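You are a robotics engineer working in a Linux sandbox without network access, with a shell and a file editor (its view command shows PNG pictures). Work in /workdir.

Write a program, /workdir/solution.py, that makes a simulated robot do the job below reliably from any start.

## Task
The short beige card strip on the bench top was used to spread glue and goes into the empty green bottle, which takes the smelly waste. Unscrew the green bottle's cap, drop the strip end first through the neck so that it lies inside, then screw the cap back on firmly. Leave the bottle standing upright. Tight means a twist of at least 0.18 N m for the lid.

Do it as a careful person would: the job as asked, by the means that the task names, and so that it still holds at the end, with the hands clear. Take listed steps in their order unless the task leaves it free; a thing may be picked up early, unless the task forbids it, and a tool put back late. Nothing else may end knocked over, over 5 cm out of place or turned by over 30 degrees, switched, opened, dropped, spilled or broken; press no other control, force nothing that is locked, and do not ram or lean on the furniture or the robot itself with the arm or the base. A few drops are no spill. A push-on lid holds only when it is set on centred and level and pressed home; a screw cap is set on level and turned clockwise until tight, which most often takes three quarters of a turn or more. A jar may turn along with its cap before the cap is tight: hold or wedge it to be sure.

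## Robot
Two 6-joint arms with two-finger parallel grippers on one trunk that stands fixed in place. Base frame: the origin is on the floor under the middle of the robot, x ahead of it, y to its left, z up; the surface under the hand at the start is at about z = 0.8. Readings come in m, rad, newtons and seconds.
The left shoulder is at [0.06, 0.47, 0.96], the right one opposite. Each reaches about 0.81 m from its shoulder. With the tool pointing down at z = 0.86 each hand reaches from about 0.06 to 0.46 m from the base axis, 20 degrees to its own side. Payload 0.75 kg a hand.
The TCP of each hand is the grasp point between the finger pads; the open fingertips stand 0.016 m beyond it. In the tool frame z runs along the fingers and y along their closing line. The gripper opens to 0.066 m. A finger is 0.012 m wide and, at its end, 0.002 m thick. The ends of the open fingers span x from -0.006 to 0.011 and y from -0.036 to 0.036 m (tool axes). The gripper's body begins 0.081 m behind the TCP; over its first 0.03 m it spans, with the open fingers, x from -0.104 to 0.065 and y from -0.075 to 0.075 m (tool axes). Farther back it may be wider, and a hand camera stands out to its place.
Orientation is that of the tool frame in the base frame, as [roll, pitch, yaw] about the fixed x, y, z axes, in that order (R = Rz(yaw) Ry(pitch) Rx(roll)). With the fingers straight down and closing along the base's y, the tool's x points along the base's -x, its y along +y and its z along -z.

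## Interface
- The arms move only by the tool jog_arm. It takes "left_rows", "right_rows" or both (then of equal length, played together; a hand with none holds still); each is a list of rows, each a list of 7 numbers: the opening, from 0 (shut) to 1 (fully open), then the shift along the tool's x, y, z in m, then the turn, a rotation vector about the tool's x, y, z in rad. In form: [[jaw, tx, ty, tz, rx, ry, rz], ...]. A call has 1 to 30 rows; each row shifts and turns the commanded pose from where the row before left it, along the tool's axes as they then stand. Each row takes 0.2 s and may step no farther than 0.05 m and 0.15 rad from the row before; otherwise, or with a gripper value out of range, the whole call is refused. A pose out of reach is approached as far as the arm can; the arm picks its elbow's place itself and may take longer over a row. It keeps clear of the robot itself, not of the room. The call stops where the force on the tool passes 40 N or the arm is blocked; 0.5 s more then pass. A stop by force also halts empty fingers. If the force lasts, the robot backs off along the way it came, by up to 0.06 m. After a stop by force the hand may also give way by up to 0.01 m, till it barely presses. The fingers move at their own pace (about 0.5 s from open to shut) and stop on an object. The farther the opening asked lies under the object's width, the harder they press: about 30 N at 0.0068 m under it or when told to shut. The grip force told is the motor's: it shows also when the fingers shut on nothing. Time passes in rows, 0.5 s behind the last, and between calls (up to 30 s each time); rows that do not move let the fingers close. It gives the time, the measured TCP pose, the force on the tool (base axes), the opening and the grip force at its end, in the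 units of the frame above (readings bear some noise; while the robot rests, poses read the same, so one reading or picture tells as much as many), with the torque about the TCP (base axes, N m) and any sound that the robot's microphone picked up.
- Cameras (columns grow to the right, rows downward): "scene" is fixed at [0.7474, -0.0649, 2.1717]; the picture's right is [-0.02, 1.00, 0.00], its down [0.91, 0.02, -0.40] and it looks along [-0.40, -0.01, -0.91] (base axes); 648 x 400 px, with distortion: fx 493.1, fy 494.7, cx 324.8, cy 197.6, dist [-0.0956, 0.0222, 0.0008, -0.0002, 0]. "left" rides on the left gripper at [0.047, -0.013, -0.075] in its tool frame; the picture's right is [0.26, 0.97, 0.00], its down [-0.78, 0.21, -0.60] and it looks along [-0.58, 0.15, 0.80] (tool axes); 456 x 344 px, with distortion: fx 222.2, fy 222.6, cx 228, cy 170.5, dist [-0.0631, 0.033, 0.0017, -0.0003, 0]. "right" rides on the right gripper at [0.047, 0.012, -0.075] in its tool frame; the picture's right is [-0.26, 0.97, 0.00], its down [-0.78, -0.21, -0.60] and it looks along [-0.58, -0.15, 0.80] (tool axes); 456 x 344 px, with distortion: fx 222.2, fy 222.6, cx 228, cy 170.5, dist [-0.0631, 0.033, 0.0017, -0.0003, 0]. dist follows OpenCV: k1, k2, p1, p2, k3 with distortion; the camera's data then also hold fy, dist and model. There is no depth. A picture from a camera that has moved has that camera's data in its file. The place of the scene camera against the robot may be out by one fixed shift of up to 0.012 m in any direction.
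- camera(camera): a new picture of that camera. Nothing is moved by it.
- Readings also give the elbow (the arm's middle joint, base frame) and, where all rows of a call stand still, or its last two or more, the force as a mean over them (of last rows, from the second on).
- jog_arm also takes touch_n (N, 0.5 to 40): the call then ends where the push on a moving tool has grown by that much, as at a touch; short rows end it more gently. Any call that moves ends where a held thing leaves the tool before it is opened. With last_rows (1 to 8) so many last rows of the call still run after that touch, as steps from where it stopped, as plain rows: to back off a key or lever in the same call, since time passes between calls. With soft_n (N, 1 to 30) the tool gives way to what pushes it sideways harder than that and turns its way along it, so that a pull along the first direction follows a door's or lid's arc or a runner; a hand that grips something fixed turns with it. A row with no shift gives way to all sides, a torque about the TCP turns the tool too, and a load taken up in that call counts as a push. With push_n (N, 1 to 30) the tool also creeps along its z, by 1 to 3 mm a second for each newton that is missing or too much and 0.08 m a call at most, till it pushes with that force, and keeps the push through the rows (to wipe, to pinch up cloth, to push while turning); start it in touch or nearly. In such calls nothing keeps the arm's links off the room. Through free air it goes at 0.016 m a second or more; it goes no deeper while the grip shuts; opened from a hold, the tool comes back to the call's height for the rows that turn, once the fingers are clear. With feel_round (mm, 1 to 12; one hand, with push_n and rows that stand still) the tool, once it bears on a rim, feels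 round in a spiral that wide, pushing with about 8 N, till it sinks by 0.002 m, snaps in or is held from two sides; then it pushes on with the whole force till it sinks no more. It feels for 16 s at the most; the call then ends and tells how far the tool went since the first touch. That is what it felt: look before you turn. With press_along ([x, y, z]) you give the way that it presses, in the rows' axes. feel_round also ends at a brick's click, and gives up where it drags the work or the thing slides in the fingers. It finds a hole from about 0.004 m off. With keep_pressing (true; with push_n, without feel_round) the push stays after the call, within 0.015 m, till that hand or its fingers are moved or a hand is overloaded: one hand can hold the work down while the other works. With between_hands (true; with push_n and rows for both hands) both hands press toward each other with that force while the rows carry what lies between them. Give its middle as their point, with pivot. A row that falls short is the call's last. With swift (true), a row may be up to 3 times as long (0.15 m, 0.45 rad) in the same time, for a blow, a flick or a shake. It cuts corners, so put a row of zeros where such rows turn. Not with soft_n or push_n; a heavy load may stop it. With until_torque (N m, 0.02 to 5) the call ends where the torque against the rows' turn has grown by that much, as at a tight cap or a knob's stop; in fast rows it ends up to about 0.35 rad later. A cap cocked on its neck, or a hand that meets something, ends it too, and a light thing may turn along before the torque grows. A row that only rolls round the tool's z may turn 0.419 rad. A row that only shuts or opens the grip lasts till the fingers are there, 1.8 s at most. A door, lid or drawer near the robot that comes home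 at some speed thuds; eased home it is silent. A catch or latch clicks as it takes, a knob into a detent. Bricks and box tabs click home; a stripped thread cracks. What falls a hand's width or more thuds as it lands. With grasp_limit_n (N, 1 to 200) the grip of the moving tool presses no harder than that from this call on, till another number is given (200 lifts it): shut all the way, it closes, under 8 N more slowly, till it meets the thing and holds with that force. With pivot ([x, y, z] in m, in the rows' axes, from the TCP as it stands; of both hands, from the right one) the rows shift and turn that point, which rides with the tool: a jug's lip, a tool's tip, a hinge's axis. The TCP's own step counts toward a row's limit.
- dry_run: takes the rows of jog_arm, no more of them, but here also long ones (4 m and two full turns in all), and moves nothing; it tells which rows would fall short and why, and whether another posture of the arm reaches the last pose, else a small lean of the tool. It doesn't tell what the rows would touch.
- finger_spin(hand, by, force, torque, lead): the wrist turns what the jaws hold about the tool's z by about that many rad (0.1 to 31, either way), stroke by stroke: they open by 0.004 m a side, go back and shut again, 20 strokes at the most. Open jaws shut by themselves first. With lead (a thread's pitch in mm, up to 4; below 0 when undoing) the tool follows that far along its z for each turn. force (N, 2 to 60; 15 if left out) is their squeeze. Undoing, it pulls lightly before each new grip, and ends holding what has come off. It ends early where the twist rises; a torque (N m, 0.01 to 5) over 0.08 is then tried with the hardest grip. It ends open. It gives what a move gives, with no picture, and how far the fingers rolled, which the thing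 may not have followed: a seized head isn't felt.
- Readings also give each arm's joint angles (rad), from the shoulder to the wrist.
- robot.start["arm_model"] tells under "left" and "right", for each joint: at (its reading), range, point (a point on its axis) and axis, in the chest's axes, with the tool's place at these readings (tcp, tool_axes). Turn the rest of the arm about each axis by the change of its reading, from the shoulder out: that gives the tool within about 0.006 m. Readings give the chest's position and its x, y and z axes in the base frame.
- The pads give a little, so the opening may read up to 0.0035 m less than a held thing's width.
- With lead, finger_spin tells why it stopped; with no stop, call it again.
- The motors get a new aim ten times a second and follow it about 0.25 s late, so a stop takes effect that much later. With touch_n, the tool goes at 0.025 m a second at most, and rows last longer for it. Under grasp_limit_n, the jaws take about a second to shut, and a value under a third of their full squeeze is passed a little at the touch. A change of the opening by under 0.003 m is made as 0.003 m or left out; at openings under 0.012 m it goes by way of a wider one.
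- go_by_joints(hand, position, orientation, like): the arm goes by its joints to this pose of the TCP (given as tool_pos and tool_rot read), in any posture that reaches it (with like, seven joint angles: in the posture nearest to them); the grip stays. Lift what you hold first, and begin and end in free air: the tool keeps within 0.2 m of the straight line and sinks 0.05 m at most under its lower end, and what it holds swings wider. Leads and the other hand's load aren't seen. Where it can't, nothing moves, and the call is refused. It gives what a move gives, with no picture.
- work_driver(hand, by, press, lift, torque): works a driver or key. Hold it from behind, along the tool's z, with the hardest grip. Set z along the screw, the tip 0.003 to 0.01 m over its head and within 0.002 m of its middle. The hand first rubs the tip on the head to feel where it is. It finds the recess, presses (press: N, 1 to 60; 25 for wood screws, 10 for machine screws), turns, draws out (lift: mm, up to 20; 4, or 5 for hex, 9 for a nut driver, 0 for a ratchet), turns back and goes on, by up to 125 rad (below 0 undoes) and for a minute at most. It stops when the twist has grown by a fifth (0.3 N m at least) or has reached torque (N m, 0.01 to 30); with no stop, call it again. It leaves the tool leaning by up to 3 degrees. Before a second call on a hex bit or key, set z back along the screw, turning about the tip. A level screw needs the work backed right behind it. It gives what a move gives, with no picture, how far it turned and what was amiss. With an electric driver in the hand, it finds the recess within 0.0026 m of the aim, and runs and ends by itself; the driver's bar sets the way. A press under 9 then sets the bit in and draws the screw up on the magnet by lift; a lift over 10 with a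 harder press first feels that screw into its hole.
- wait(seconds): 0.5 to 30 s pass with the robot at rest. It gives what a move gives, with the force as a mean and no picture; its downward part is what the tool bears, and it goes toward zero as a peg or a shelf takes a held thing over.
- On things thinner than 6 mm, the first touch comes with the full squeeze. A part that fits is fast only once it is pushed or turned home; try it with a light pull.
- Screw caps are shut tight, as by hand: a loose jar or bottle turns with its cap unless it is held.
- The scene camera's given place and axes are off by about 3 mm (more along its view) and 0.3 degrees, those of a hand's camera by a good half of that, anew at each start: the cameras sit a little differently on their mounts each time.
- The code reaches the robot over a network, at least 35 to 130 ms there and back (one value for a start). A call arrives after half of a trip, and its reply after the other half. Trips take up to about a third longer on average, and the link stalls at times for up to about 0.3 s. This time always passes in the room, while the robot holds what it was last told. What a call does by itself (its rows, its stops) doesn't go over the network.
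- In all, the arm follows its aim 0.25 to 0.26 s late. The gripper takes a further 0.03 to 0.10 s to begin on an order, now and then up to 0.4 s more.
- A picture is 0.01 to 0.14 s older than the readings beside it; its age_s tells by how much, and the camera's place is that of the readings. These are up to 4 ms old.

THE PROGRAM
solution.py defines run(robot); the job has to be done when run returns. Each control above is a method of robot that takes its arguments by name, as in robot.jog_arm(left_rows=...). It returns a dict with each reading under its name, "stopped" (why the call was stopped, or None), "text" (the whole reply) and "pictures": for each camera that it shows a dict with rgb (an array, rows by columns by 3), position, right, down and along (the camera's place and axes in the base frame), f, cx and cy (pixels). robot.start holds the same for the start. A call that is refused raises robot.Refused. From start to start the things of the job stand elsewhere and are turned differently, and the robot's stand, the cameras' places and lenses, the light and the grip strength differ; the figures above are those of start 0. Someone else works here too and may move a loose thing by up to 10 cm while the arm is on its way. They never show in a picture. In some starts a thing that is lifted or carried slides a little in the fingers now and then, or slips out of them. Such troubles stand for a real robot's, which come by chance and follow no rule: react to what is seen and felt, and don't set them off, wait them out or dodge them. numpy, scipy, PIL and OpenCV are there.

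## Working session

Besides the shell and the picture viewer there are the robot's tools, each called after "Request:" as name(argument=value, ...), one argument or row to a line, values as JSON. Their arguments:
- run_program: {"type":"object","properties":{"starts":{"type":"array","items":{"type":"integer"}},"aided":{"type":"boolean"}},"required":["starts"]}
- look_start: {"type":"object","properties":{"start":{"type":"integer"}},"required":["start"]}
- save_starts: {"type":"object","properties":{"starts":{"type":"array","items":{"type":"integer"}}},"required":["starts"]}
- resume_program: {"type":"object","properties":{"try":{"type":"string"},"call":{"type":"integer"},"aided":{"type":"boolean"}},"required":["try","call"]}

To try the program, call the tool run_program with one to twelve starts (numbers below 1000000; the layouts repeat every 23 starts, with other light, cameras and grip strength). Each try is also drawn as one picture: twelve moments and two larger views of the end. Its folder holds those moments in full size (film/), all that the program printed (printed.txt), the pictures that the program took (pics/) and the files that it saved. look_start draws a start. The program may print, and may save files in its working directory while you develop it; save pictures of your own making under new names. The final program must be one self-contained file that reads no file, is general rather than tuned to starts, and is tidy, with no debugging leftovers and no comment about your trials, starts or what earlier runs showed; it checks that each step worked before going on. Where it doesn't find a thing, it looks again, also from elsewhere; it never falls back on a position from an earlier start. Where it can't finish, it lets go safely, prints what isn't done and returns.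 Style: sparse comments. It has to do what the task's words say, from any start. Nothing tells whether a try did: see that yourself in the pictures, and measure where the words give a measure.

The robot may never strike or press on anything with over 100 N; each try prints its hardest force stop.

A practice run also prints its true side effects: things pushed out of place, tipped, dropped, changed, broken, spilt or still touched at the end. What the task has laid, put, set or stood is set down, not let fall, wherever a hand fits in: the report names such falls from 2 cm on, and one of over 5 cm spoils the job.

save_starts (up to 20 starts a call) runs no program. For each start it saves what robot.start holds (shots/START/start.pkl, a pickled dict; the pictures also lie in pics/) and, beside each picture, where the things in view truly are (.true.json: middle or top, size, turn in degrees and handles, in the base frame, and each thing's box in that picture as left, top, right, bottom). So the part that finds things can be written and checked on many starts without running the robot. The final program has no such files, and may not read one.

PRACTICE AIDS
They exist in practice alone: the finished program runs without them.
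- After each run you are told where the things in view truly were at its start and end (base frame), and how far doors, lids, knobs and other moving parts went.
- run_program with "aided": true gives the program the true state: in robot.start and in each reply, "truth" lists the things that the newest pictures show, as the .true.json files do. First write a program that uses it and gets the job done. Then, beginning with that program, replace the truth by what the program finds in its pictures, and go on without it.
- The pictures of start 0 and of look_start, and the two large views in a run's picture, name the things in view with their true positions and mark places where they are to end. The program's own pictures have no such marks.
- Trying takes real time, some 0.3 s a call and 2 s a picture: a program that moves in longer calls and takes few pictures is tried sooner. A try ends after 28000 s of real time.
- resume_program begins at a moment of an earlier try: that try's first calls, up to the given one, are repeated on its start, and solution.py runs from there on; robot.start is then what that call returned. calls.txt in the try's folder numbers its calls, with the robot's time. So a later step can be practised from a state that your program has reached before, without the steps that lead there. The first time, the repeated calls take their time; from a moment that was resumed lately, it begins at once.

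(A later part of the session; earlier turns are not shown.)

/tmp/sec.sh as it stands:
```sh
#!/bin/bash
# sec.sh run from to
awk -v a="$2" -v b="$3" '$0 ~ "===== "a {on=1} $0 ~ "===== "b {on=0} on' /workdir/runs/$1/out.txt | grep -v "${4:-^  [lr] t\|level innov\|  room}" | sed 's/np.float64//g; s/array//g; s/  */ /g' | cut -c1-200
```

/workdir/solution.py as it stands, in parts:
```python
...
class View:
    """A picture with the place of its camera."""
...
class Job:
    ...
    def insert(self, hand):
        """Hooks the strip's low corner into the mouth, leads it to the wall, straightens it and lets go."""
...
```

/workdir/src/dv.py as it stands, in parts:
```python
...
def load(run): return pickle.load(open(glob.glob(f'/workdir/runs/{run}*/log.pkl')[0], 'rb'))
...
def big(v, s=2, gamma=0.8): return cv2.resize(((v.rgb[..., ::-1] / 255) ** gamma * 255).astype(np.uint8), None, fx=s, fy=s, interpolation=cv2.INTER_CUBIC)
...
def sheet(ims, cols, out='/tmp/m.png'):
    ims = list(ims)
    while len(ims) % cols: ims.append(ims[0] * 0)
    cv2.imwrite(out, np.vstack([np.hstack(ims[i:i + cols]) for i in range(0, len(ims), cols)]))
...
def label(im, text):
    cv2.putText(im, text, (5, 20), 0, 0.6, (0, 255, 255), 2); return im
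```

View /tmp/m.png

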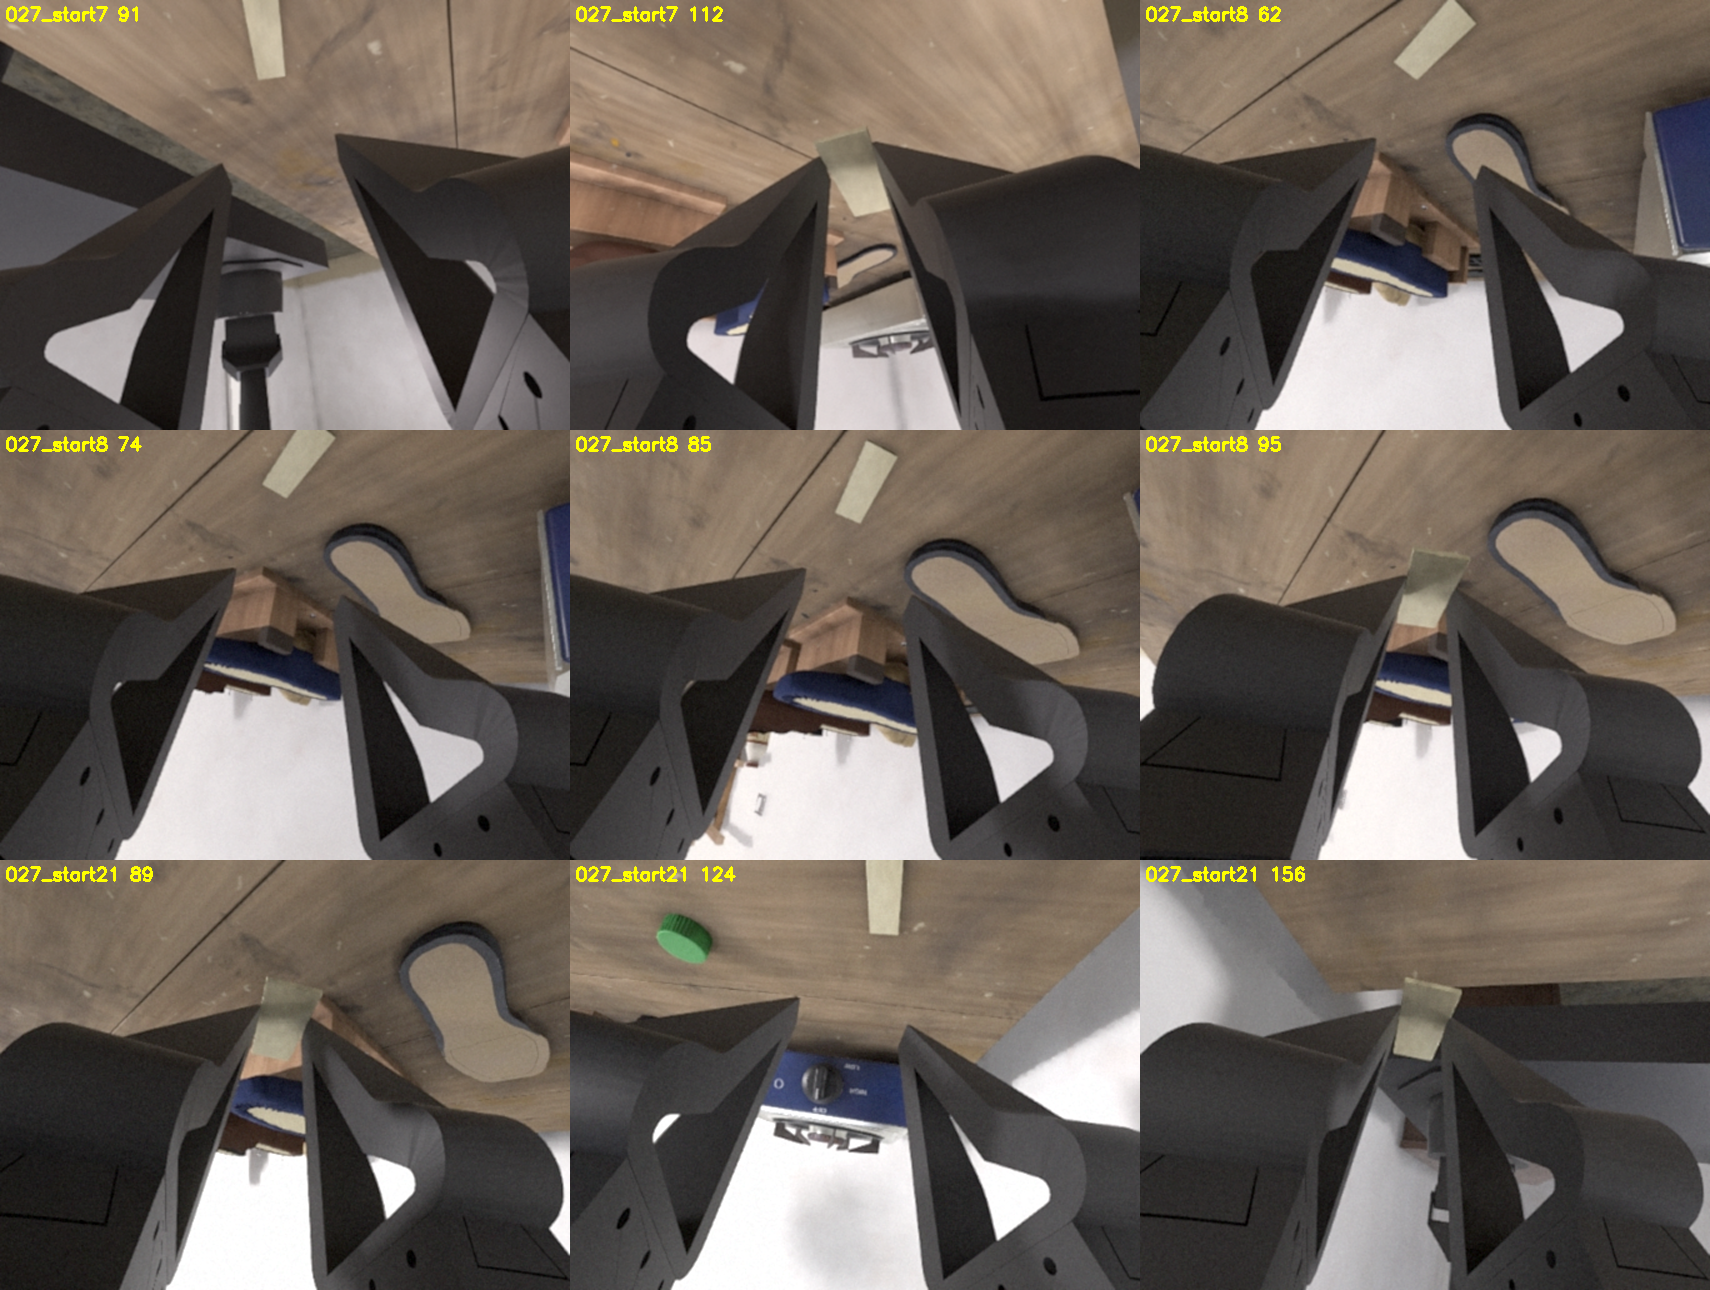

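```bash
/tmp/sec.sh 027_start11 'screw_on 0' 'screw_on 1' 'xxx' | sed 's/rip \[.*lid/lid/' | sed -n '52,190p' | cut -c1-170
```

```text
 room [0.03 0.03 0.03 0.03]
 l t287 [0.3461 0.121 1.0621] err [-0.5 -0.3 2.1] [-0.3 -0.6 -0.2] F [ 15.5 -17.9 9.1] gap 0.0308 q [-0.9 0.4 1. 0. 1.7 -2.8]
 #142 pic left tle [0.354, 0.114, 0.902] 165 0 lid [0.353, 0.116, 1.052] 131 0
left level innov [-0.7 0.4 -0.4] [ 0.2 -0.1 0.1] chi 1 [-0.6 -0.2 -0.1 0.1 -1.1 -0.4] [-9.3 9.8 1.1]
held cap [-1.2 -1.4 0.8] [-0. -3.1 0. ] 0.82
bottle [0.3453 0.12 0.8 ] 0.97 [0.3451 0.1201 0.8009] [0.3463 0.1191 1.0039] [0.3 0.3 0. ] [0.91 0.9 ] 126
 l t290 [0.3465 0.1191 1.0316] err [-1.2 -0.3 -2.5] [0.2 0.4 0.1] F [ 2.1 -4.3 6.2] gap 0.0308 q [-0.9 0.4 1.1 -0. 1.6 -2.8]
 l t292 [0.3481 0.1196 1.0352] err [0.4 0.2 1.1] [-0.1 -0.2 0.1] F [-0.9 0. -8.1] gap 0.0308 q [-0.9 0.4 1.1 0. 1.6 -2.8]
 #145 pic left tle [0.354, 0.114, 0.902] 165 0 lid [0.355, 0.114, 1.025] 131 0
held cap [-1.1 -1.2 0.4] [-0.1 -2.8 -0. ] 0.84
bottle [0.3527 0.1109 0.8 ] 1.0 [0.3462 0.1203 0.8008] [0.3464 0.1192 1.0038] [ 0.3 0.1 -0. ] [0.81 0.81] 112
 l t294 [0.3486 0.1179 1.028 ] err [ 0.6 -0.5 -1.3] [ 0.2 0.2 -0.1] F [-10.3 13. -6.5] gap 0.0308 q [-0.9 0.4 1.1 0. 1.7 -2.8]
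 l t295 [0.3475 0.1187 1.0261] err [-0.5 0.2 1.8] [-0.2 -0.3 -0.2] F [ 16.4 -18.2 7.3] gap 0.0308 q [-0.9 0.4 1.1 0. 1.7 -2.8]
 l t296 [0.3472 0.118 1.0224] err [-0.8 -0.5 -1.9] [0.3 0.2 0.1] F [-13. 16.9 -8.8] gap 0.0308 q [-0.9 0.4 1.1 0. 1.7 -2.8]
 l t297 [0.3486 0.1182 1.0256] err [ 0.6 -0.3 1.3] [-0.3 -0.1 0.2] F [-1.5 0.2 -9. ] gap 0.0308 q [-0.9 0.4 1.1 0. 1.7 -2.8]
 l t299 [0.3483 0.1189 1.0218] err [0.3 0.4 2. ] [-0.4 -0.3 -0.1] F [ 15.4 -19.4 6.2] gap 0.0308 q [-0.9 0.4 1.1 0. 1.7 -2.8]
 #151 pic left tle [0.355, 0.114, 0.902] 165 0 lid [0.355, 0.114, 1.012] 131 3
held cap [ 1.4 -0.6 2.8] [-0. -1.5 0. ] 0.73
bottle [0.3503 0.1126 0.8 ] 0.94 [0.3462 0.1202 0.8008] [0.3464 0.1192 1.0038] [ 0.3 0. -0. ] [0.75 0.75] 110
PECK 0.0025 [0. 0. 0.] [ 1.8 -1.5 1.9] [ 1.2 -0.6 0. ] -1.9 tle [0.355, 0.114, 0.902] 165 0 lid [0.355, 0.114, 1.012] 131 3
 l t301 [0.3476 0.1195 1.0285] err [-0.7 0.6 1.3] [0.2 0.2 0.1] F [-2.5 3.9 -8.6] gap 0.0308 q [-0.9 0.4 1.1 0. 1.7 -2.8]
 l t302 [0.3471 0.1181 1.0275] err [ 0.2 -1.7 -1.4] [-0.1 0.3 -0.1] F [ 15.1 -19.4 6.2] gap 0.0308 q [-0.9 0.4 1.1 0. 1.7 -2.8]
 l t303 [0.3479 0.1207 1.0234] err [ 1. 1. -0.5] [ 0.2 -0.3 -0.2] F [ 15.4 -18.5 7. ] gap 0.0308 q [-0.9 0.4 1.1 0. 1.6 -2.8]
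 l t304 [0.3463 0.1203 1.0249] err [-0.5 0.6 1. ] [-0. 0.1 -0.1] F [ 5.7 -5.8 -2. ] gap 0.0308 q [-0.9 0.4 1.1 0. 1.6 -2.8]
 l t306 [0.3463 0.1189 1.022 ] err [-0.5 -0.8 -1.9] [-0.1 0.3 -0.1] F [-12.6 14.3 -5.6] gap 0.0308 q [-0.9 0.4 1.1 0. 1.6 -2.8]
 l t307 [0.3477 0.1199 1.0225] err [0.9 0.2 3.1] [-0.1 -0.4 0.3] F [ 14.9 -18.6 5.7] gap 0.0308 q [-0.9 0.4 1.2 0. 1.6 -2.8]
 #158 pic left tle [0.355, 0.114, 0.902] 165 0 lid [0.355, 0.114, 1.013] 132 1
held cap [-0.5 -1.1 1.2] [-0.1 -3.2 -0. ] 0.72
bottle [0.3521 0.1105 0.8 ] 0.99 [0.3462 0.1201 0.8011] [0.3464 0.1191 1.0041] [ 0.3 0.1 -0. ] [0.76 0.76] 115
PECK 0.0025 [-0.2 0. 0. ] [0.4 0.4 1.1] [0.1 0.9 0. ] 0.5 tle [0.355, 0.114, 0.902] 165 0 lid [0.355, 0.114, 1.013] 132 1
 l t309 [0.3469 0.1205 1.0267] err [-0.8 0.6 -0.2] [ 0.2 0.1 -0.1] F [-0.8 1.8 -8. ] gap 0.0308 q [-0.9 0.4 1.1 0. 1.7 -2.8]
 l t310 [0.3478 0.1175 1.028 ] err [ 0.3 -0.7 -2. ] [ 0.1 -0.1 -0.1] F [-13.5 16.9 -9.3] gap 0.0308 q [-0.9 0.4 1.1 0. 1.7 -2.8]
 l t311 [0.3467 0.1172 1.0271] err [-0.8 -1. 2.1] [-0.1 0.1 -0.1] F [ 13.6 -16.7 5.5] gap 0.0308 q [-0.9 0.4 1.1 0. 1.7 -2.8]
 l t313 [0.3468 0.1172 1.0253] err [-0.7 -1. 0.4] [-0.3 -0. -0.1] F [ 14.1 -18.8 7.2] gap 0.0308 q [-0.9 0.4 1.1 0. 1.7 -2.8]
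 l t314 [0.3477 0.1188 1.0231] err [ 0.2 0.6 -1.9] [ 0.6 -0. -0.1] F [-12.8 14.7 -6.8] gap 0.0308 q [-0.9 0.4 1.1 0. 1.7 -2.8]
 l t315 [0.3471 0.1179 1.0225] err [-0.4 -0.3 2. ] [-0.1 0.1 -0.1] F [ 14.7 -19.3 7.2] gap 0.0308 q [-0.9 0.4 1.1 0. 1.7 -2.8]
 #165 pic left tle [0.355, 0.114, 0.902] 165 0 lid [0.354, 0.113, 1.013] 131 3
held cap [ 1.7 -0.5 2.7] [-0.2 0.4 -0. ] 0.64
bottle [0.3505 0.1129 0.8 ] 0.86 [0.3462 0.12 0.8015] [0.3464 0.1191 1.0045] [ 0.3 0.1 -0. ] [0.75 0.75] 114
PECK 0.0025 [-0.5 -0.2 0. ] [ 0.4 -2. 2.5] [-0.4 -0.8 0. ] -1.8 tle [0.355, 0.114, 0.902] 165 0 lid [0.354, 0.113, 1.013] 131 3
 l t317 [0.347 0.1178 1.0274] err [-0.1 -0.1 -0.5] [-0.2 -0.2 0.3] F [-1.5 1.3 -9.4] gap 0.0308 q [-0.9 0.4 1.1 0. 1.7 -2.8]
 l t318 [0.3455 0.1203 1.0327] err [-0.8 0.4 2.5] [-0.2 -0.1 -0.2] F [ 14.4 -19.2 7.3] gap 0.0308 q [-0.9 0.4 1.2 -0. 1.6 -2.8]
 l t319 [0.3469 0.1194 1.0243] err [ 0.6 -0.4 -0.9] [0. 0.1 0. ] F [ 2.1 -3.6 7.2] gap 0.0308 q [-0.9 0.4 1.2 -0. 1.6 -2.8]
 l t321 [0.3465 0.1204 1.0265] err [0.2 0.6 1.2] [-0.1 -0.1 -0. ] F [ 13.7 -16.3 5.1] gap 0.0308 q [-0.9 0.4 1.2 -0. 1.6 -2.8]
 l t322 [0.347 0.1201 1.0226] err [ 0.7 0.3 -2.6] [ 0.2 0.2 -0. ] F [-1.9 2.8 1.5] gap 0.0308 q [-0.9 0.4 1.2 -0. 1.6 -2.8]
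 l t323 [0.3464 0.1201 1.0224] err [0. 0.3 1.7] [-0.3 -0.2 -0.1] F [ 15.8 -17.2 5.5] gap 0.0308 q [-0.9 0.4 1.2 -0. 1.6 -2.8]
 #172 pic left tle [0.355, 0.114, 0.902] 165 0 lid [0.353, 0.115, 1.013] 131 1
held cap [-1. -1.4 0.6] [-0.1 -2.8 -0. ] 0.73
bottle [0.3539 0.11 0.8 ] 1.0 [0.3456 0.1203 0.8008] [0.3469 0.1193 1.0038] [ 0.3 0.4 -0. ] [0.88 0.88] 105
PECK 0.0025 [-0.7 0.3 0. ] [-1.8 0.4 0.9] [-2. 0.8 0. ] 2.2 tle [0.355, 0.114, 0.902] 165 0 lid [0.353, 0.115, 1.013] 131 1
 l t325 [0.3463 0.1196 1.0204] err [-0.1 -0.3 2.2] [-0.2 -0.2 0.2] F [ 1.4 -0.3 10.6] gap 0.0308 q [-0.9 0.4 1.2 -0. 1.6 -2.8]
 #174 pic left tle [0.355, 0.114, 0.901] 165 0 lid [0.353, 0.114, 1.011] 132 0
held cap [ 1.4 -0.3 3.1] [-0.1 0.1 -0. ] 0.65
bottle [0.3534 0.1098 0.8 ] 0.98 [0.3459 0.1199 0.7998] [0.3469 0.1193 1.0028] [ 0.2 0.3 -0. ] [0.83 0.83] 103
PECK 0.005 [-0.7 0.3 0. ] [-0.3 -1.2 1.7] [-0.8 -0.5 0. ] 2.4 tle [0.355, 0.114, 0.901] 165 0 lid [0.353, 0.114, 1.011] 132 0
 l t327 [0.346 0.1196 1.0234] err [-0.2 0. -4.8] [0.7 0.6 0. ] F [-12.4 15.1 -9.2] gap 0.0308 q [-0.9 0.4 1.2 -0. 1.6 -2.8]
 l t329 [0.348 0.1221 1.0304] err [0.3 1.6 2.9] [-0.3 -0.2 0.2] F [ 3.1 -3.8 -4.4] gap 0.0308 q [-0.9 0.4 1.2 -0. 1.6 -2.8]
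 l t330 [0.348 0.1188 1.021 ] err [ 0.4 -1.6 -1.4] [ 0. -0.3 -0.2] F [ 3.1 -2.9 6.6] gap 0.0308 q [-0.9 0.4 1.2 0. 1.6 -2.8]
 l t331 [0.3475 0.1212 1.0222] err [-0.2 0.8 -0.3] [0. 0.3 0.1] F [ 10. -12.5 0.1] gap 0.0308 q [-0.9 0.4 1.2 -0. 1.6 -2.8]
 l t332 [0.3473 0.1211 1.0226] err [-0.4 0.7 0.1] [ 0.3 -0.1 -0.1] F [ 6.1 -7.2 -1.8] gap 0.0308 q [-0.9 0.4 1.2 0. 1.6 -2.8]
 l t334 [0.3478 0.1199 1.0213] err [ 0.1 -0.5 3.3] [-0.5 -0.2 -0.1] F [ 13.3 -16.8 6.3] gap 0.0308 q [-0.9 0.4 1.2 -0. 1.6 -2.8]
 #181 pic left tle [0.355, 0.114, 0.902] 165 0 lid [0.355, 0.114, 1.012] 131 0
held cap [-0.7 -1.2 1. ] [-0.1 -3.2 -0. ] 0.73
bottle [0.3529 0.1091 0.8 ] 1.0 [0.3459 0.1202 0.8004] [0.3467 0.1192 1.0034] [ 0.3 0.2 -0. ] [0.82 0.82] 104
PECK 0.0025 [0.5 0.5 0. ] [0.1 0. 0.7] [-0.1 0.3 0. ] 0.5 tle [0.355, 0.114, 0.902] 165 0 lid [0.355, 0.114, 1.012] 131 0
 l t336 [0.3471 0.1197 1.0262] err [-0.6 -0.3 0.7] [-0.1 0.2 0. ] F [-3. 3.1 -8.7] gap 0.0308 q [-0.9 0.4 1.2 -0. 1.6 -2.8]
 l t337 [0.3497 0.1189 1.0251] err [ 0.1 -0.3 -4. ] [ 0.3 0.1 -0.2] F [-13.5 17.7 -8.9] gap 0.0308 q [-0.9 0.4 1.1 0. 1.7 -2.8]
 l t338 [0.3488 0.118 1.0255] err [-0.8 -1.2 1.4] [-0.5 0. 0.2] F [ 15.4 -19. 7.1] gap 0.0308 q [-0.9 0.4 1.1 0. 1.7 -2.8]
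 l t339 [0.3493 0.1205 1.0231] err [-0.3 1.3 -1. ] [ 0.4 -0.1 -0.2] F [-1.9 2.2 2.1] gap 0.0308 q [-0.9 0.4 1.1 0. 1.7 -2.8]
 l t340 [0.3487 0.1189 1.0232] err [-0.8 -0.3 -0.9] [ 0. 0.2 -0. ] F [-13.1 15.8 -6.8] gap 0.0308 q [-0.9 0.4 1.1 0. 1.7 -2.8]
 l t342 [0.351 0.1195 1.022 ] err [1.5 0.3 2.4] [ 0.1 -0.4 0.1] F [ 14.8 -18.9 5.5] gap 0.0308 q [-0.9 0.4 1.1 0. 1.7 -2.8]
 #188 pic left tle [0.355, 0.114, 0.902] 165 0 lid [0.358, 0.114, 1.012] 132 3
held cap [ 1.5 -0.8 3.1] [-0. -1.9 -0. ] 0.73
bottle [0.3496 0.1114 0.8 ] 0.94 [0.3465 0.1199 0.8011] [0.3465 0.119 1.0041] [ 0.3 0. -0. ] [0.77 0.77] 111
PECK 0.0025 [1.3 0.8 0. ] [ 4.3 -0.7 2.3] [3.5 0.4 0. ] -2.2 tle [0.355, 0.114, 0.902] 165 0 lid [0.358, 0.114, 1.012] 132 3
 l t344 [0.3512 0.1193 1.027 ] err [ 0.2 -0.2 -0.1] [-0.3 -0.2 -0. ] F [ 0. -0.6 -7.5] gap 0.0308 q [-0.9 0.4 1.1 0. 1.7 -2.8]
 l t345 [0.3488 0.1205 1.0314] err [0. 0.2 2.1] [-0.2 0.1 0.2] F [ 15.4 -19. 7.3] gap 0.0308 q [-0.9 0.4 1.1 0. 1.7 -2.8]
 l t346 [0.3491 0.12 1.0274] err [ 0.3 -0.2 3.1] [-0.2 -0.1 -0. ] F [ 13.1 -15.4 7.6] gap 0.0308 q [-0.9 0.4 1.1 0. 1.7 -2.8]
 l t347 [0.3486 0.1207 1.0225] err [-0.3 0.4 -1.8] [-0. -0.1 -0.1] F [ 14.4 -16.8 6.5] gap 0.0308 q [-0.9 0.4 1.1 0. 1.6 -2.8]
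 l t348 [0.3485 0.1206 1.0223] err [-0.4 0.3 -2. ] [ 0.3 -0. -0.1] F [-11.9 15.2 -7.5] gap 0.0308 q [-0.9 0.4 1.1 0. 1.7 -2.8]
 l t350 [0.3487 0.1195 1.0205] err [-0.2 -0.8 0.7] [ 0.2 0. -0.1] F [-1.1 0.4 6.9] gap 0.0308 q [-0.9 0.4 1.1 0. 1.7 -2.8]
 #195 pic left tle [0.355, 0.114, 0.902] 165 0 lid [0.356, 0.114, 1.011] 131 2
held cap [ 1. -0.5 2.8] [ 0. -1. 0.] 0.73
bottle [0.3511 0.1109 0.8 ] 0.94 [0.3467 0.1198 0.8014] [0.3466 0.1189 1.0044] [ 0.2 -0. -0. ] [0.79 0.79] 112
PECK 0.0025 [1.3 0.8 0. ] [ 1.8 -0.3 0.1] [ 1.8 -0.2 0. ] 1.8 tle [0.355, 0.114, 0.902] 165 0 lid [0.356, 0.114, 1.011] 131 2
 l t352 [0.3483 0.1195 1.0194] err [-0.6 -0.8 2.1] [-0.5 -0.2 0.1] F [ 14.3 -18. 5.9] gap 0.0308 q [-0.9 0.4 1.2 0. 1.6 -2.8]
 #197 pic left tle [0.355, 0.114, 0.902] 165 0 lid [0.355, 0.114, 1.01] 132 2
held cap [ 1.2 -0.5 2.9] [-0.1 -1.6 -0. ] 0.76
bottle [0.3511 0.1117 0.8 ] 0.93 [0.3462 0.1202 0.8005] [0.3466 0.1193 1.0035] [ 0.3 0.1 -0. ] [0.8 0.8] 106
PECK 0.005 [1.3 0.8 0. ] [ 1.5 -1.1 -0.2] [ 1.6 -1.2 0. ] 3.0 tle [0.355, 0.114, 0.902] 165 0 lid [0.355, 0.114, 1.01] 132 2
 l t354 [0.3474 0.1208 1.0273] err [-0.8 1.3 0. ] [0.2 0.2 0. ] F [-2.7 1.3 -9.8] gap 0.0308 q [-0.9 0.4 1.1 0. 1.7 -2.8]
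 l t355 [0.3479 0.1204 1.0268] err [ 0. -1.2 0.3] [-0.1 -0.1 0.1] F [ 12.3 -15.5 3.7] gap 0.0308 q [-0.9 0.4 1.1 0. 1.7 -2.8]
 l t356 [0.348 0.1209 1.0218] err [ 0. -0.7 0.3] [-0.2 -0.1 0.2] F [ 14.7 -17.8 6.9] gap 0.0308 q [-0.9 0.4 1.2 0. 1.6 -2.8]
 l t357 [0.3485 0.1228 1.0211] err [ 0.6 1.2 -0.4] [-0.1 0.1 -0.3] F [ 14.1 -18.1 5.1] gap 0.0308 q [-0.9 0.4 1.2 0. 1.6 -2.8]
 l t358 [0.3471 0.1213 1.0215] err [-0.9 -0.3 0. ] [ 0.1 0. -0.3] F [-10.1 11.9 -4.4] gap 0.0308 q [-0.9 0.4 1.2 0. 1.6 -2.8]
 l t360 [0.3489 0.12 1.0209] err [ 0.9 -1.6 3.9] [-0.5 -0.2 -0.1] F [ 6.6 -10.4 16.2] gap 0.0308 q [-0.9 0.4 1.2 0. 1.6 -2.8]
 #204 pic left tle [0.356, 0.113, 0.901] 165 0 lid [0.356, 0.115, 1.011] 131 1
held cap [ 1.3 -0.4 2.1] [-0.1 1. -0. ] 0.61
bottle [0.3542 0.1102 0.8 ] 0.99 [0.3468 0.1202 0.8005] [0.3484 0.1178 1.0035] [ 0.7 0.5 -0. ] [0.8 0.79] 112
PECK 0.0025 [1.3 1. 0. ] [0.4 1.4 0.9] [0.1 1.8 0. ] -1.1 tle [0.356, 0.113, 0.901] 165 0 lid [0.356, 0.115, 1.011] 131 1
 l t362 [0.3486 0.1211 1.021 ] err [-0.3 1.1 -3.5] [0.4 0.1 0.1] F [-5.9 6.5 -0.7] gap 0.0308 q [-0.9 0.4 1.2 0. 1.6 -2.8]
 l t363 [0.3481 0.1201 1.0287] err [1.1 0.6 0.4] [ 0.4 -0.2 0.3] F [ 14.3 -16.9 5.6] gap 0.0308 q [-0.9 0.4 1.2 -0. 1.6 -2.8]
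 l t364 [0.3467 0.1202 1.0234] err [-0.4 0.7 0.1] [ 0. 0.1 -0.1] F [ 13.3 -18.4 6. ] gap 0.0308 q [-0.9 0.4 1.2 -0. 1.6 -2.8]
 l t366 [0.3473 0.1181 1.0223] err [ 0.3 -1.4 -1. ] [-0.3 0.1 0.1] F [-8.2 10.4 -3.5] gap 0.0308 q [-0.9 0.4 1.2 -0. 1.6 -2.8]
 l t367 [0.3481 0.1207 1.0261] err [1. 1.2 2.8] [-0.1 -0.5 0.2] F [ 9.2 -11.2 0.5] gap 0.0308 q [-0.9 0.4 1.2 -0. 1.6 -2.8]
 l t369 [0.3467 0.1189 1.0144] err [-0.4 -0.6 -4.4] [0.2 0.5 0.3] F [-4.4 3.3 0.3] gap 0.0308 q [-0.9 0.4 1.2 -0. 1.6 -2.8]
 #211 pic left tle [0.355, 0.113, 0.901] 165 0 lid [0.354, 0.113, 1.005] 132 1
held cap [ 0.6 -0.8 1.9] [-0. 0.1 0. ] 0.79
bottle [0.3538 0.1098 0.8 ] 0.94 [0.3456 0.1197 0.8 ] [0.3471 0.1184 1.003 ] [ 0.4 0.4 -0. ] [0.81 0.81] 99
PECK 0.0025 [-1.5 0.8 0. ] [-1.1 -0.5 -5.6] [ 0.7 -3. 0. ] 7.0 tle [0.355, 0.113, 0.901] 165 0 lid [0.354, 0.113, 1.005] 132 1
 l t370 [0.3475 0.1203 1.0174] err [0.4 0.8 1.1] [ 0.2 -0.1 0. ] F [ 7.1 -8.4 -2. ] gap 0.0308 q [-0.9 0.4 1.2 -0. 1.6 -2.8]
 #213 pic left tle [0.355, 0.113, 0.901] 165 0 lid [0.355, 0.115, 1.008] 131 1
held cap [ 0.7 -0.6 3.3] [-0. -5.8 0. ] 0.72
bottle [0.353 0.1087 0.8 ] 0.98 [0.346 0.1195 0.8001] [0.3472 0.1183 1.0031] [ 0.3 0.3 -0. ] [0.85 0.85] 101
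PECK 0.005 [-1.5 0.8 0. ] [ 0.6 -0.6 0.2] [ 0.5 -0.5 0. ] 1.1 tle [0.355, 0.113, 0.901] 165 0 lid [0.355, 0.115, 1.008] 131 1
 l t372 [0.3467 0.1206 1.0276] err [-0.8 0.3 1.3] [-0.2 -0.2 -0.2] F [-1.3 1.9 -9.4] gap 0.0308 q [-0.9 0.4 1.2 -0. 1.6 -2.8]
 l t374 [0.3464 0.1194 1.0239] err [ 0.3 -0.4 -2.1] [ 0.4 -0. -0.2] F [-14.3 17.5 -8.2] gap 0.0308 q [-0.9 0.5 1. 0. 1.8 -2.8]
 l t375 [0.346 0.1199 1.0238] err [-0.1 0. 2.8] [-0.2 0. 0. ] F [ 16.5 -20. 7.2] gap 0.0308 q [-0.9 0.5 1.1 0. 1.7 -2.8]
 l t376 [0.3465 0.1202 1.0219] err [0.4 0.4 0.9] [-0.4 -0.1 0.1] F [ 13.1 -17.7 5.3] gap 0.0308 q [-0.9 0.5 1.1 0. 1.7 -2.8]
 l t378 [0.3468 0.1204 1.0218] err [0.7 0.6 0.8] [-0.2 -0.3 -0. ] F [-10.1 13.3 -3.5] gap 0.0308 q [-0.9 0.5 1.1 0. 1.7 -2.8]
 l t379 [0.3466 0.1201 1.0215] err [0.5 0.3 5. ] [-0.2 -0.3 -0. ] F [ 0.7 0.4 12.7] gap 0.0308 q [-0.9 0.5 1.1 0. 1.7 -2.8]
 #220 pic left tle [0.354, 0.113, 0.901] 165 0 lid [0.353, 0.115, 1.012] 132 6
held cap [ 0.3 -0.8 1.6] [-0. -0.1 -0. ] 0.65
bottle [0.3506 0.112 0.8 ] 0.99 [0.3461 0.1206 0.802 ] [0.3468 0.1181 1.005 ] [ 0.7 0.2 -0. ] [0.79 0.79] 131
PECK 0.0025 [-1.5 0.8 0. ] [-1.4 3.1 0.5] [-1.6 3.3 0. ] -2.1 tle [0.354, 0.113, 0.901] 165 0 lid [0.353, 0.115, 1.012] 132 6
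 l t381 [0.3466 0.1199 1.0217] err [-0. -0.2 -2.3] [-0.1 0.2 0.1] F [-9.6 13. 0.6] gap 0.0308 q [-0.9 0.5 1.1 0. 1.7 -2.8]
 l t382 [0.3457 0.1188 1.0249] err [-0.5 -0.3 -4.9] [0.4 0.8 0.3] F [ 15.1 -18.9 6.3] gap 0.0308 q [-0.9 0.4 1.1 -0. 1.6 -2.8]
 l t383 [0.3462 0.1193 1.0248] err [0. 0.2 0. ] [ 0.1 -0.3 -0.1] F [ 16.1 -17.4 6.5] gap 0.0308 q [-0.9 0.4 1.2 0. 1.6 -2.8]
 l t385 [0.3462 0.1185 1.0206] err [ 0. -0.6 0.3] [-0.2 0. -0.1] F [ 1.1 -1.3 9.6] gap 0.0308 q [-0.9 0.4 1.2 -0. 1.6 -2.8]
 #225 pic left tle [0.355, 0.113, 0.901] 165 0 lid [0.353, 0.113, 1.011] 131 0
held cap [-1. -1.1 0.7] [-0. -3. -0.] 0.75
bottle [0.3527 0.1102 0.8 ] 1.0 [0.346 0.12 0.7999] [0.3469 0.1182 1.0029] [ 0.5 0.3 -0. ] [0.83 0.83] 104
PECK 0.0025 [-1.5 0.8 0. ] [-1.8 0.1 0.1] [-1.8 0.1 0. ] 2.4 tle [0.355, 0.113, 0.901] 165 0 lid [0.353, 0.113, 1.011] 131 0
 l t387 [0.3467 0.1184 1.0205] err [ 0.5 -0.7 2.7] [-0.3 -0.1 -0. ] F [-2.7 1.3 7.7] gap 0.0308 q [-0.9 0.4 1.2 -0. 1.6 -2.8]
 #227 pic left tle [0.355, 0.113, 0.901] 165 0 lid [0.354, 0.113, 1.011] 132 0
held cap [-1. -1.2 0.7] [-0. -3. -0.] 0.73
bottle [0.3527 0.1098 0.8 ] 1.0 [0.3461 0.1196 0.7997] [0.3475 0.1181 1.0027] [ 0.4 0.4 -0. ] [0.83 0.83] 104
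PECK 0.005 [-1.5 0.8 0. ] [-1.9 -0. 0.3] [-2. 0.1 0. ] 2.5 tle [0.355, 0.113, 0.901] 165 0 lid [0.354, 0.113, 1.011] 132 0
 l t389 [0.3463 0.1195 1.0217] err [-0.4 1.1 -6.1] [0.8 0.6 0. ] F [-13. 14.3 -7.9] gap 0.0308 q [-0.9 0.4 1.2 -0. 1.6 -2.8]
```

```bash
cd /workdir/runs; for s in 026_start12 027_start21 027_start6 027_start8 027_start7 027_start13; do echo $s; grep PECK $s/out.txt | sed 's/rip \[.*lid/lid/; s/  */ /g'; done
```

```text
026_start12
PECK 0.0025 [0. 0. 0.] [ 0.9 0. -0.6] [ 1.1 -0.2 0. ] 1.4 tle [0.349, 0.161, 0.901] -64 0 lid [0.351, 0.161, 1.011] -93 0
PECK 0.005 [0. 0. 0.] [ 0.9 -0.3 -0.3] [ 1. -0.4 0. ] 1.1 tle [0.349, 0.161, 0.901] -64 0 lid [0.351, 0.161, 1.011] -93 0
PECK 0.0025 [-0.2 0. 0. ] [ 0.3 0.1 -4.8] [ 2. -2.1 0. ] 3.9 tle [0.349, 0.161, 0.901] -64 0 lid [0.349, 0.161, 1.008] -93 1
PECK 0.005 [-0.2 0. 0. ] [-0.8 -0.4 -5.2] [ 0.9 -2.8 0. ] 4.5 tle [0.349, 0.161, 0.901] -64 0 lid [0.349, 0.16, 1.007] -93 1
PECK 0.0085 [-0.2 0. 0. ] [ -1.2 0.6 -10.6] [ 2.5 -4.6 0. ] 9.7 tle [0.349, 0.161, 0.901] -64 0 lid [0.349, 0.161, 1.003] -93 1
027_start21
PECK 0.0025 [0. 0. 0.] [-2.7 -1.3 -1.5] [-2.4 -2.1 0. ] 0.5 tle [0.299, 0.093, 0.901] 94 0 lid [0.298, 0.091, 1.012] 53 3
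PECK 0.0025 [0. 0. 0.] [ 0.7 -0.2 -1.2] [ 1. -0.9 0. ] -0.5 tle [0.299, 0.093, 0.901] 94 0 lid [0.301, 0.093, 1.011] 53 3
PECK 0.0025 [-0.2 0.3 0. ] [-0.6 -0.3 -3.9] [ 0.4 -2.6 0. ] 2.6 tle [0.299, 0.093, 0.901] 94 0 lid [0.299, 0.093, 1.007] 53 4
PECK 0.005 [-0.2 0.3 0. ] [-0.6 1.2 -5.6] [ 0.8 -2.1 0. ] 4.0 tle [0.299, 0.093, 0.901] 94 0 lid [0.3, 0.093, 1.008] 53 4
PECK 0.0085 [-0.2 0.3 0. ] [-0.6 0.5 -7. ] [ 1.2 -3.7 0. ] 5.6 tle [0.299, 0.093, 0.901] 94 0 lid [0.299, 0.094, 1.005] 53 4
027_start6
PECK 0.0025 [0. 0. 0.] [ 1.3 -0.1 0.5] [1.2 0.2 0. ] -1.9 tle [0.25, 0.104, 0.901] 179 0 lid [0.251, 0.104, 1.012] 149 4
PECK 0.0025 [-0.2 0. 0. ] [-0.1 -0.6 -0.3] [-0.1 -0.8 0. ] 2.9 tle [0.25, 0.104, 0.902] 179 0 lid [0.249, 0.104, 1.009] 149 1
PECK 0.005 [-0.2 0. 0. ] [ 0.9 -0.8 -3.5] [ 1.7 -2.7 0. ] 5.1 tle [0.25, 0.104, 0.902] 179 0 lid [0.25, 0.105, 1.006] 149 1
PECK 0.0085 [-0.2 0. 0. ] [ 0.9 -0.8 -4.6] [ 1.9 -3.3 0. ] 6.2 tle [0.25, 0.104, 0.902] 179 0 lid [0.25, 0.105, 1.005] 148 1
027_start8
PECK 0.0025 [0. 0. 0.] [ 1.4 0.1 -0.1] [1.5 0.1 0. ] -1.5 tle [0.3, 0.161, 0.901] 140 0 lid [0.303, 0.161, 1.011] 108 4
PECK 0.0025 [-0.2 0. 0. ] [0.9 0.4 0.2] [0.9 0.5 0. ] -0.5 tle [0.3, 0.161, 0.901] 141 0 lid [0.302, 0.161, 1.011] 107 6
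PECK 0.0025 [-0.5 -0.2 0. ] [ 0.6 -1.5 0.8] [ 0.4 -1.1 0. ] 0.7 tle [0.3, 0.161, 0.901] 141 0 lid [0.301, 0.16, 1.011] 107 2
PECK 0.0025 [-0.5 0.3 0. ] [ 0.5 -0.6 -0.8] [ 0.7 -1.1 0. ] -0.0 tle [0.3, 0.161, 0.901] 140 0 lid [0.301, 0.16, 1.01] 107 6
PECK 0.0025 [-0.5 0.3 0. ] [-1.6 -1.3 -2. ] [-1. -2.3 0. ] 2.3 tle [0.3, 0.161, 0.902] 140 0 lid [0.3, 0.16, 1.009] 107 2
PECK 0.005 [-0.5 0.3 0. ] [-1.1 -1.4 -3.9] [ 0.1 -3.3 0. ] 4.6 tle [0.3, 0.161, 0.902] 140 0 lid [0.3, 0.16, 1.006] 108 2
PECK 0.0085 [-0.5 0.3 0. ] [-0.2 0. -6.2] [ 1.7 -3. 0. ] 5.9 tle [0.3, 0.161, 0.902] 140 0 lid [0.3, 0.162, 1.005] 107 2
027_start7
PECK 0.0025 [0. 0. 0.] [ 0.3 -1.8 0.9] [ 0. -1.3 0. ] -0.3 tle [0.32, 0.137, 0.901] 73 0 lid [0.322, 0.136, 1.011] 33 1
PECK 0.0025 [0. 0.3 0. ] [ 0.8 -2.1 2.8] [ 0.1 -0.9 0. ] -1.7 tle [0.321, 0.137, 0.901] 73 0 lid [0.322, 0.137, 1.011] 33 1
PECK 0.0025 [0. 0.5 0. ] [ 0.5 -1.4 -1.9] [ 1. -2.3 0. ] 2.8 tle [0.321, 0.137, 0.901] 73 0 lid [0.321, 0.137, 1.008] 33 3
PECK 0.005 [0. 0.5 0. ] [ 0.6 -1.5 -2.4] [ 1.4 -2.8 0. ] 4.0 tle [0.321, 0.137, 0.901] 73 0 lid [0.321, 0.138, 1.007] 33 3
PECK 0.0085 [0. 0.5 0. ] [-0.9 -0.2 -8.3] [ 1.7 -4.7 0. ] 10.0 tle [0.321, 0.137, 0.902] 73 0 lid [0.321, 0.138, 1.003] 33 3
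027_start13
PECK 0.0025 [0. 0. 0.] [ 0.5 -0.2 1.4] [0.1 0.4 0. ] -0.7 tle [0.358, 0.124, 0.902] 153 0 lid [0.36, 0.125, 1.011] 112 1
PECK 0.0025 [ 0. -0.5 0. ] [ 0.9 -1.3 0.5] [ 0.8 -1.1 0. ] 0.7 tle [0.358, 0.124, 0.901] 153 0 lid [0.36, 0.124, 1.011] 112 2
PECK 0.0025 [-0.7 -0.2 0. ] [ 0.3 -1.3 -0.6] [ 0.4 -1.6 0. ] 0.8 tle [0.358, 0.125, 0.901] 153 0 lid [0.359, 0.124, 1.009] 112 2
PECK 0.0025 [-0.7 0. 0. ] [-1.6 1.4 0.1] [-1.6 1.4 0. ] -1.2 tle [0.358, 0.125, 0.901] 153 0 lid [0.357, 0.126, 1.011] 112 1
PECK 0.0025 [-0.7 -0.2 0. ] [-0.8 0.1 -1.3] [-0.4 -0.5 0. ] 1.9 tle [0.358, 0.125, 0.901] 153 0 lid [0.358, 0.125, 1.009] 112 1
PECK 0.005 [-0.7 -0.2 0. ] [-1.1 -0.2 -6.9] [ 1.1 -3.3 0. ] 7.6 tle [0.358, 0.125, 0.901] 153 0 lid [0.358, 0.125, 1.004] 112 1
PECK 0.0085 [-0.7 -0.2 0. ] [-1.1 -0.3 -6.8] [ 1.1 -3.4 0. ] 7.9 tle [0.358, 0.125, 0.901] 153 0 lid [0.358, 0.125, 1.004] 112 1
```

```bash
cd /workdir/src; grep -l feel_round *.py /workdir/runs/*/solution.py | head -30; cat > /tmp/crop.py <<'E'
import sys; sys.path.insert(0,'/workdir/src')
from dv import *
ims=[]
for a in sys.argv[1:]:
    if '_' in a: log=load(a); run=a; continue
    i=int(a); v=View(list(log[i][2]['pictures'].values())[0])
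    im=big(v,2)[150:490,280:640]
    ims.append(label(np.ascontiguousarray(im),run+' '+a))
sheet(ims,4)
E
python3 /tmp/crop.py 026_start20 81 88 027_start21 166 173 027_start7 120 127 027_start8 105 112 027_start13 107 114 027_start11 145 151; cat x4.py x5.py
```

```text
/workdir/runs/010_start19/solution.py


def drop_strip(self):
    self.find_strip()
    spot, plan = self.plan(True)
    self.bring(spot)
    hand = plan.hand
    self.rest(self.right if hand is self.left else self.left)
    self.leave(hand)
    self.pinch(plan)
    self.free = 0.04 - 0.009 * np.tan(abs(plan.skew))
    end, along = self.see_held_strip(hand, plan.tilt)
    R = self.drop_axes(hand, self.foot, plan.tilt)
    ahead = unit(R[:, 2] * LEVEL)
    self.travel(hand, self.foot + (RIM + 0.03) * UP - 0.11 * ahead - R @ end, R)
    mouth = self.see_bottle(hand, level=True)
    end, along = self.see_held_strip(hand, plan.tilt)
    hand.way_out = 0.06 * UP - 0.02 * ahead
    hand.settle(mouth + 0.006 * UP - 0.08 * ahead - R @ end, R)
    mouth = self.see_bottle(hand)
    hand.settle(mouth + 0.01 * UP - R @ end, R)
    self.see_bottle(hand)
    self.see_held_strip(hand, plan.tilt)
    for h in np.arange(0.007, -0.018, -0.002):
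        hand.move(mouth + h * UP - R @ end, R)
        p, A = hand.pose()
        e, a = self.see_held_strip(hand, plan.tilt)
        note('END', ((p + A @ e - mouth) * 1e3).round(1))
    raise Setback('enough')


Job.drop_strip = drop_strip


def screw_on(self):
    self.bring(self.plan(False)[0])
    self.fetch_cap()
    self.hold_bottle()
    hand = self.left
    self.seat_cap()
    def tell():
        hand.look()
        note('TURN', np.degrees(hand.joints()[5]).round(), hand.pose()[0].round(4), hand.read('wrist_force'), hand.read('torque'), self.right.read('torque'), show())
    tell()
    while hand.joints()[5] < 2.6:
        hand.roll(0.5, pace=0.2, push_n=5)
        tell()
        if abs(hand.read('torque')[2]) > 0.45: break
    hand.grip(0.045)
    hand.roll(-2.0)
    hand.grip(0)
    tell()
    for _ in range(10):
        hand.roll(0.08, pace=0.2, push_n=5)
        tell()
        if abs(hand.read('torque')[2]) > 0.8: break
    for _ in range(22):
        hand.roll(0.08, rise=-0.00005, pace=0.2)
        tell()
        if abs(hand.read('torque')[2]) > 0.7: break
    raise Setback('enough')


Job.screw_on = screw_on
```

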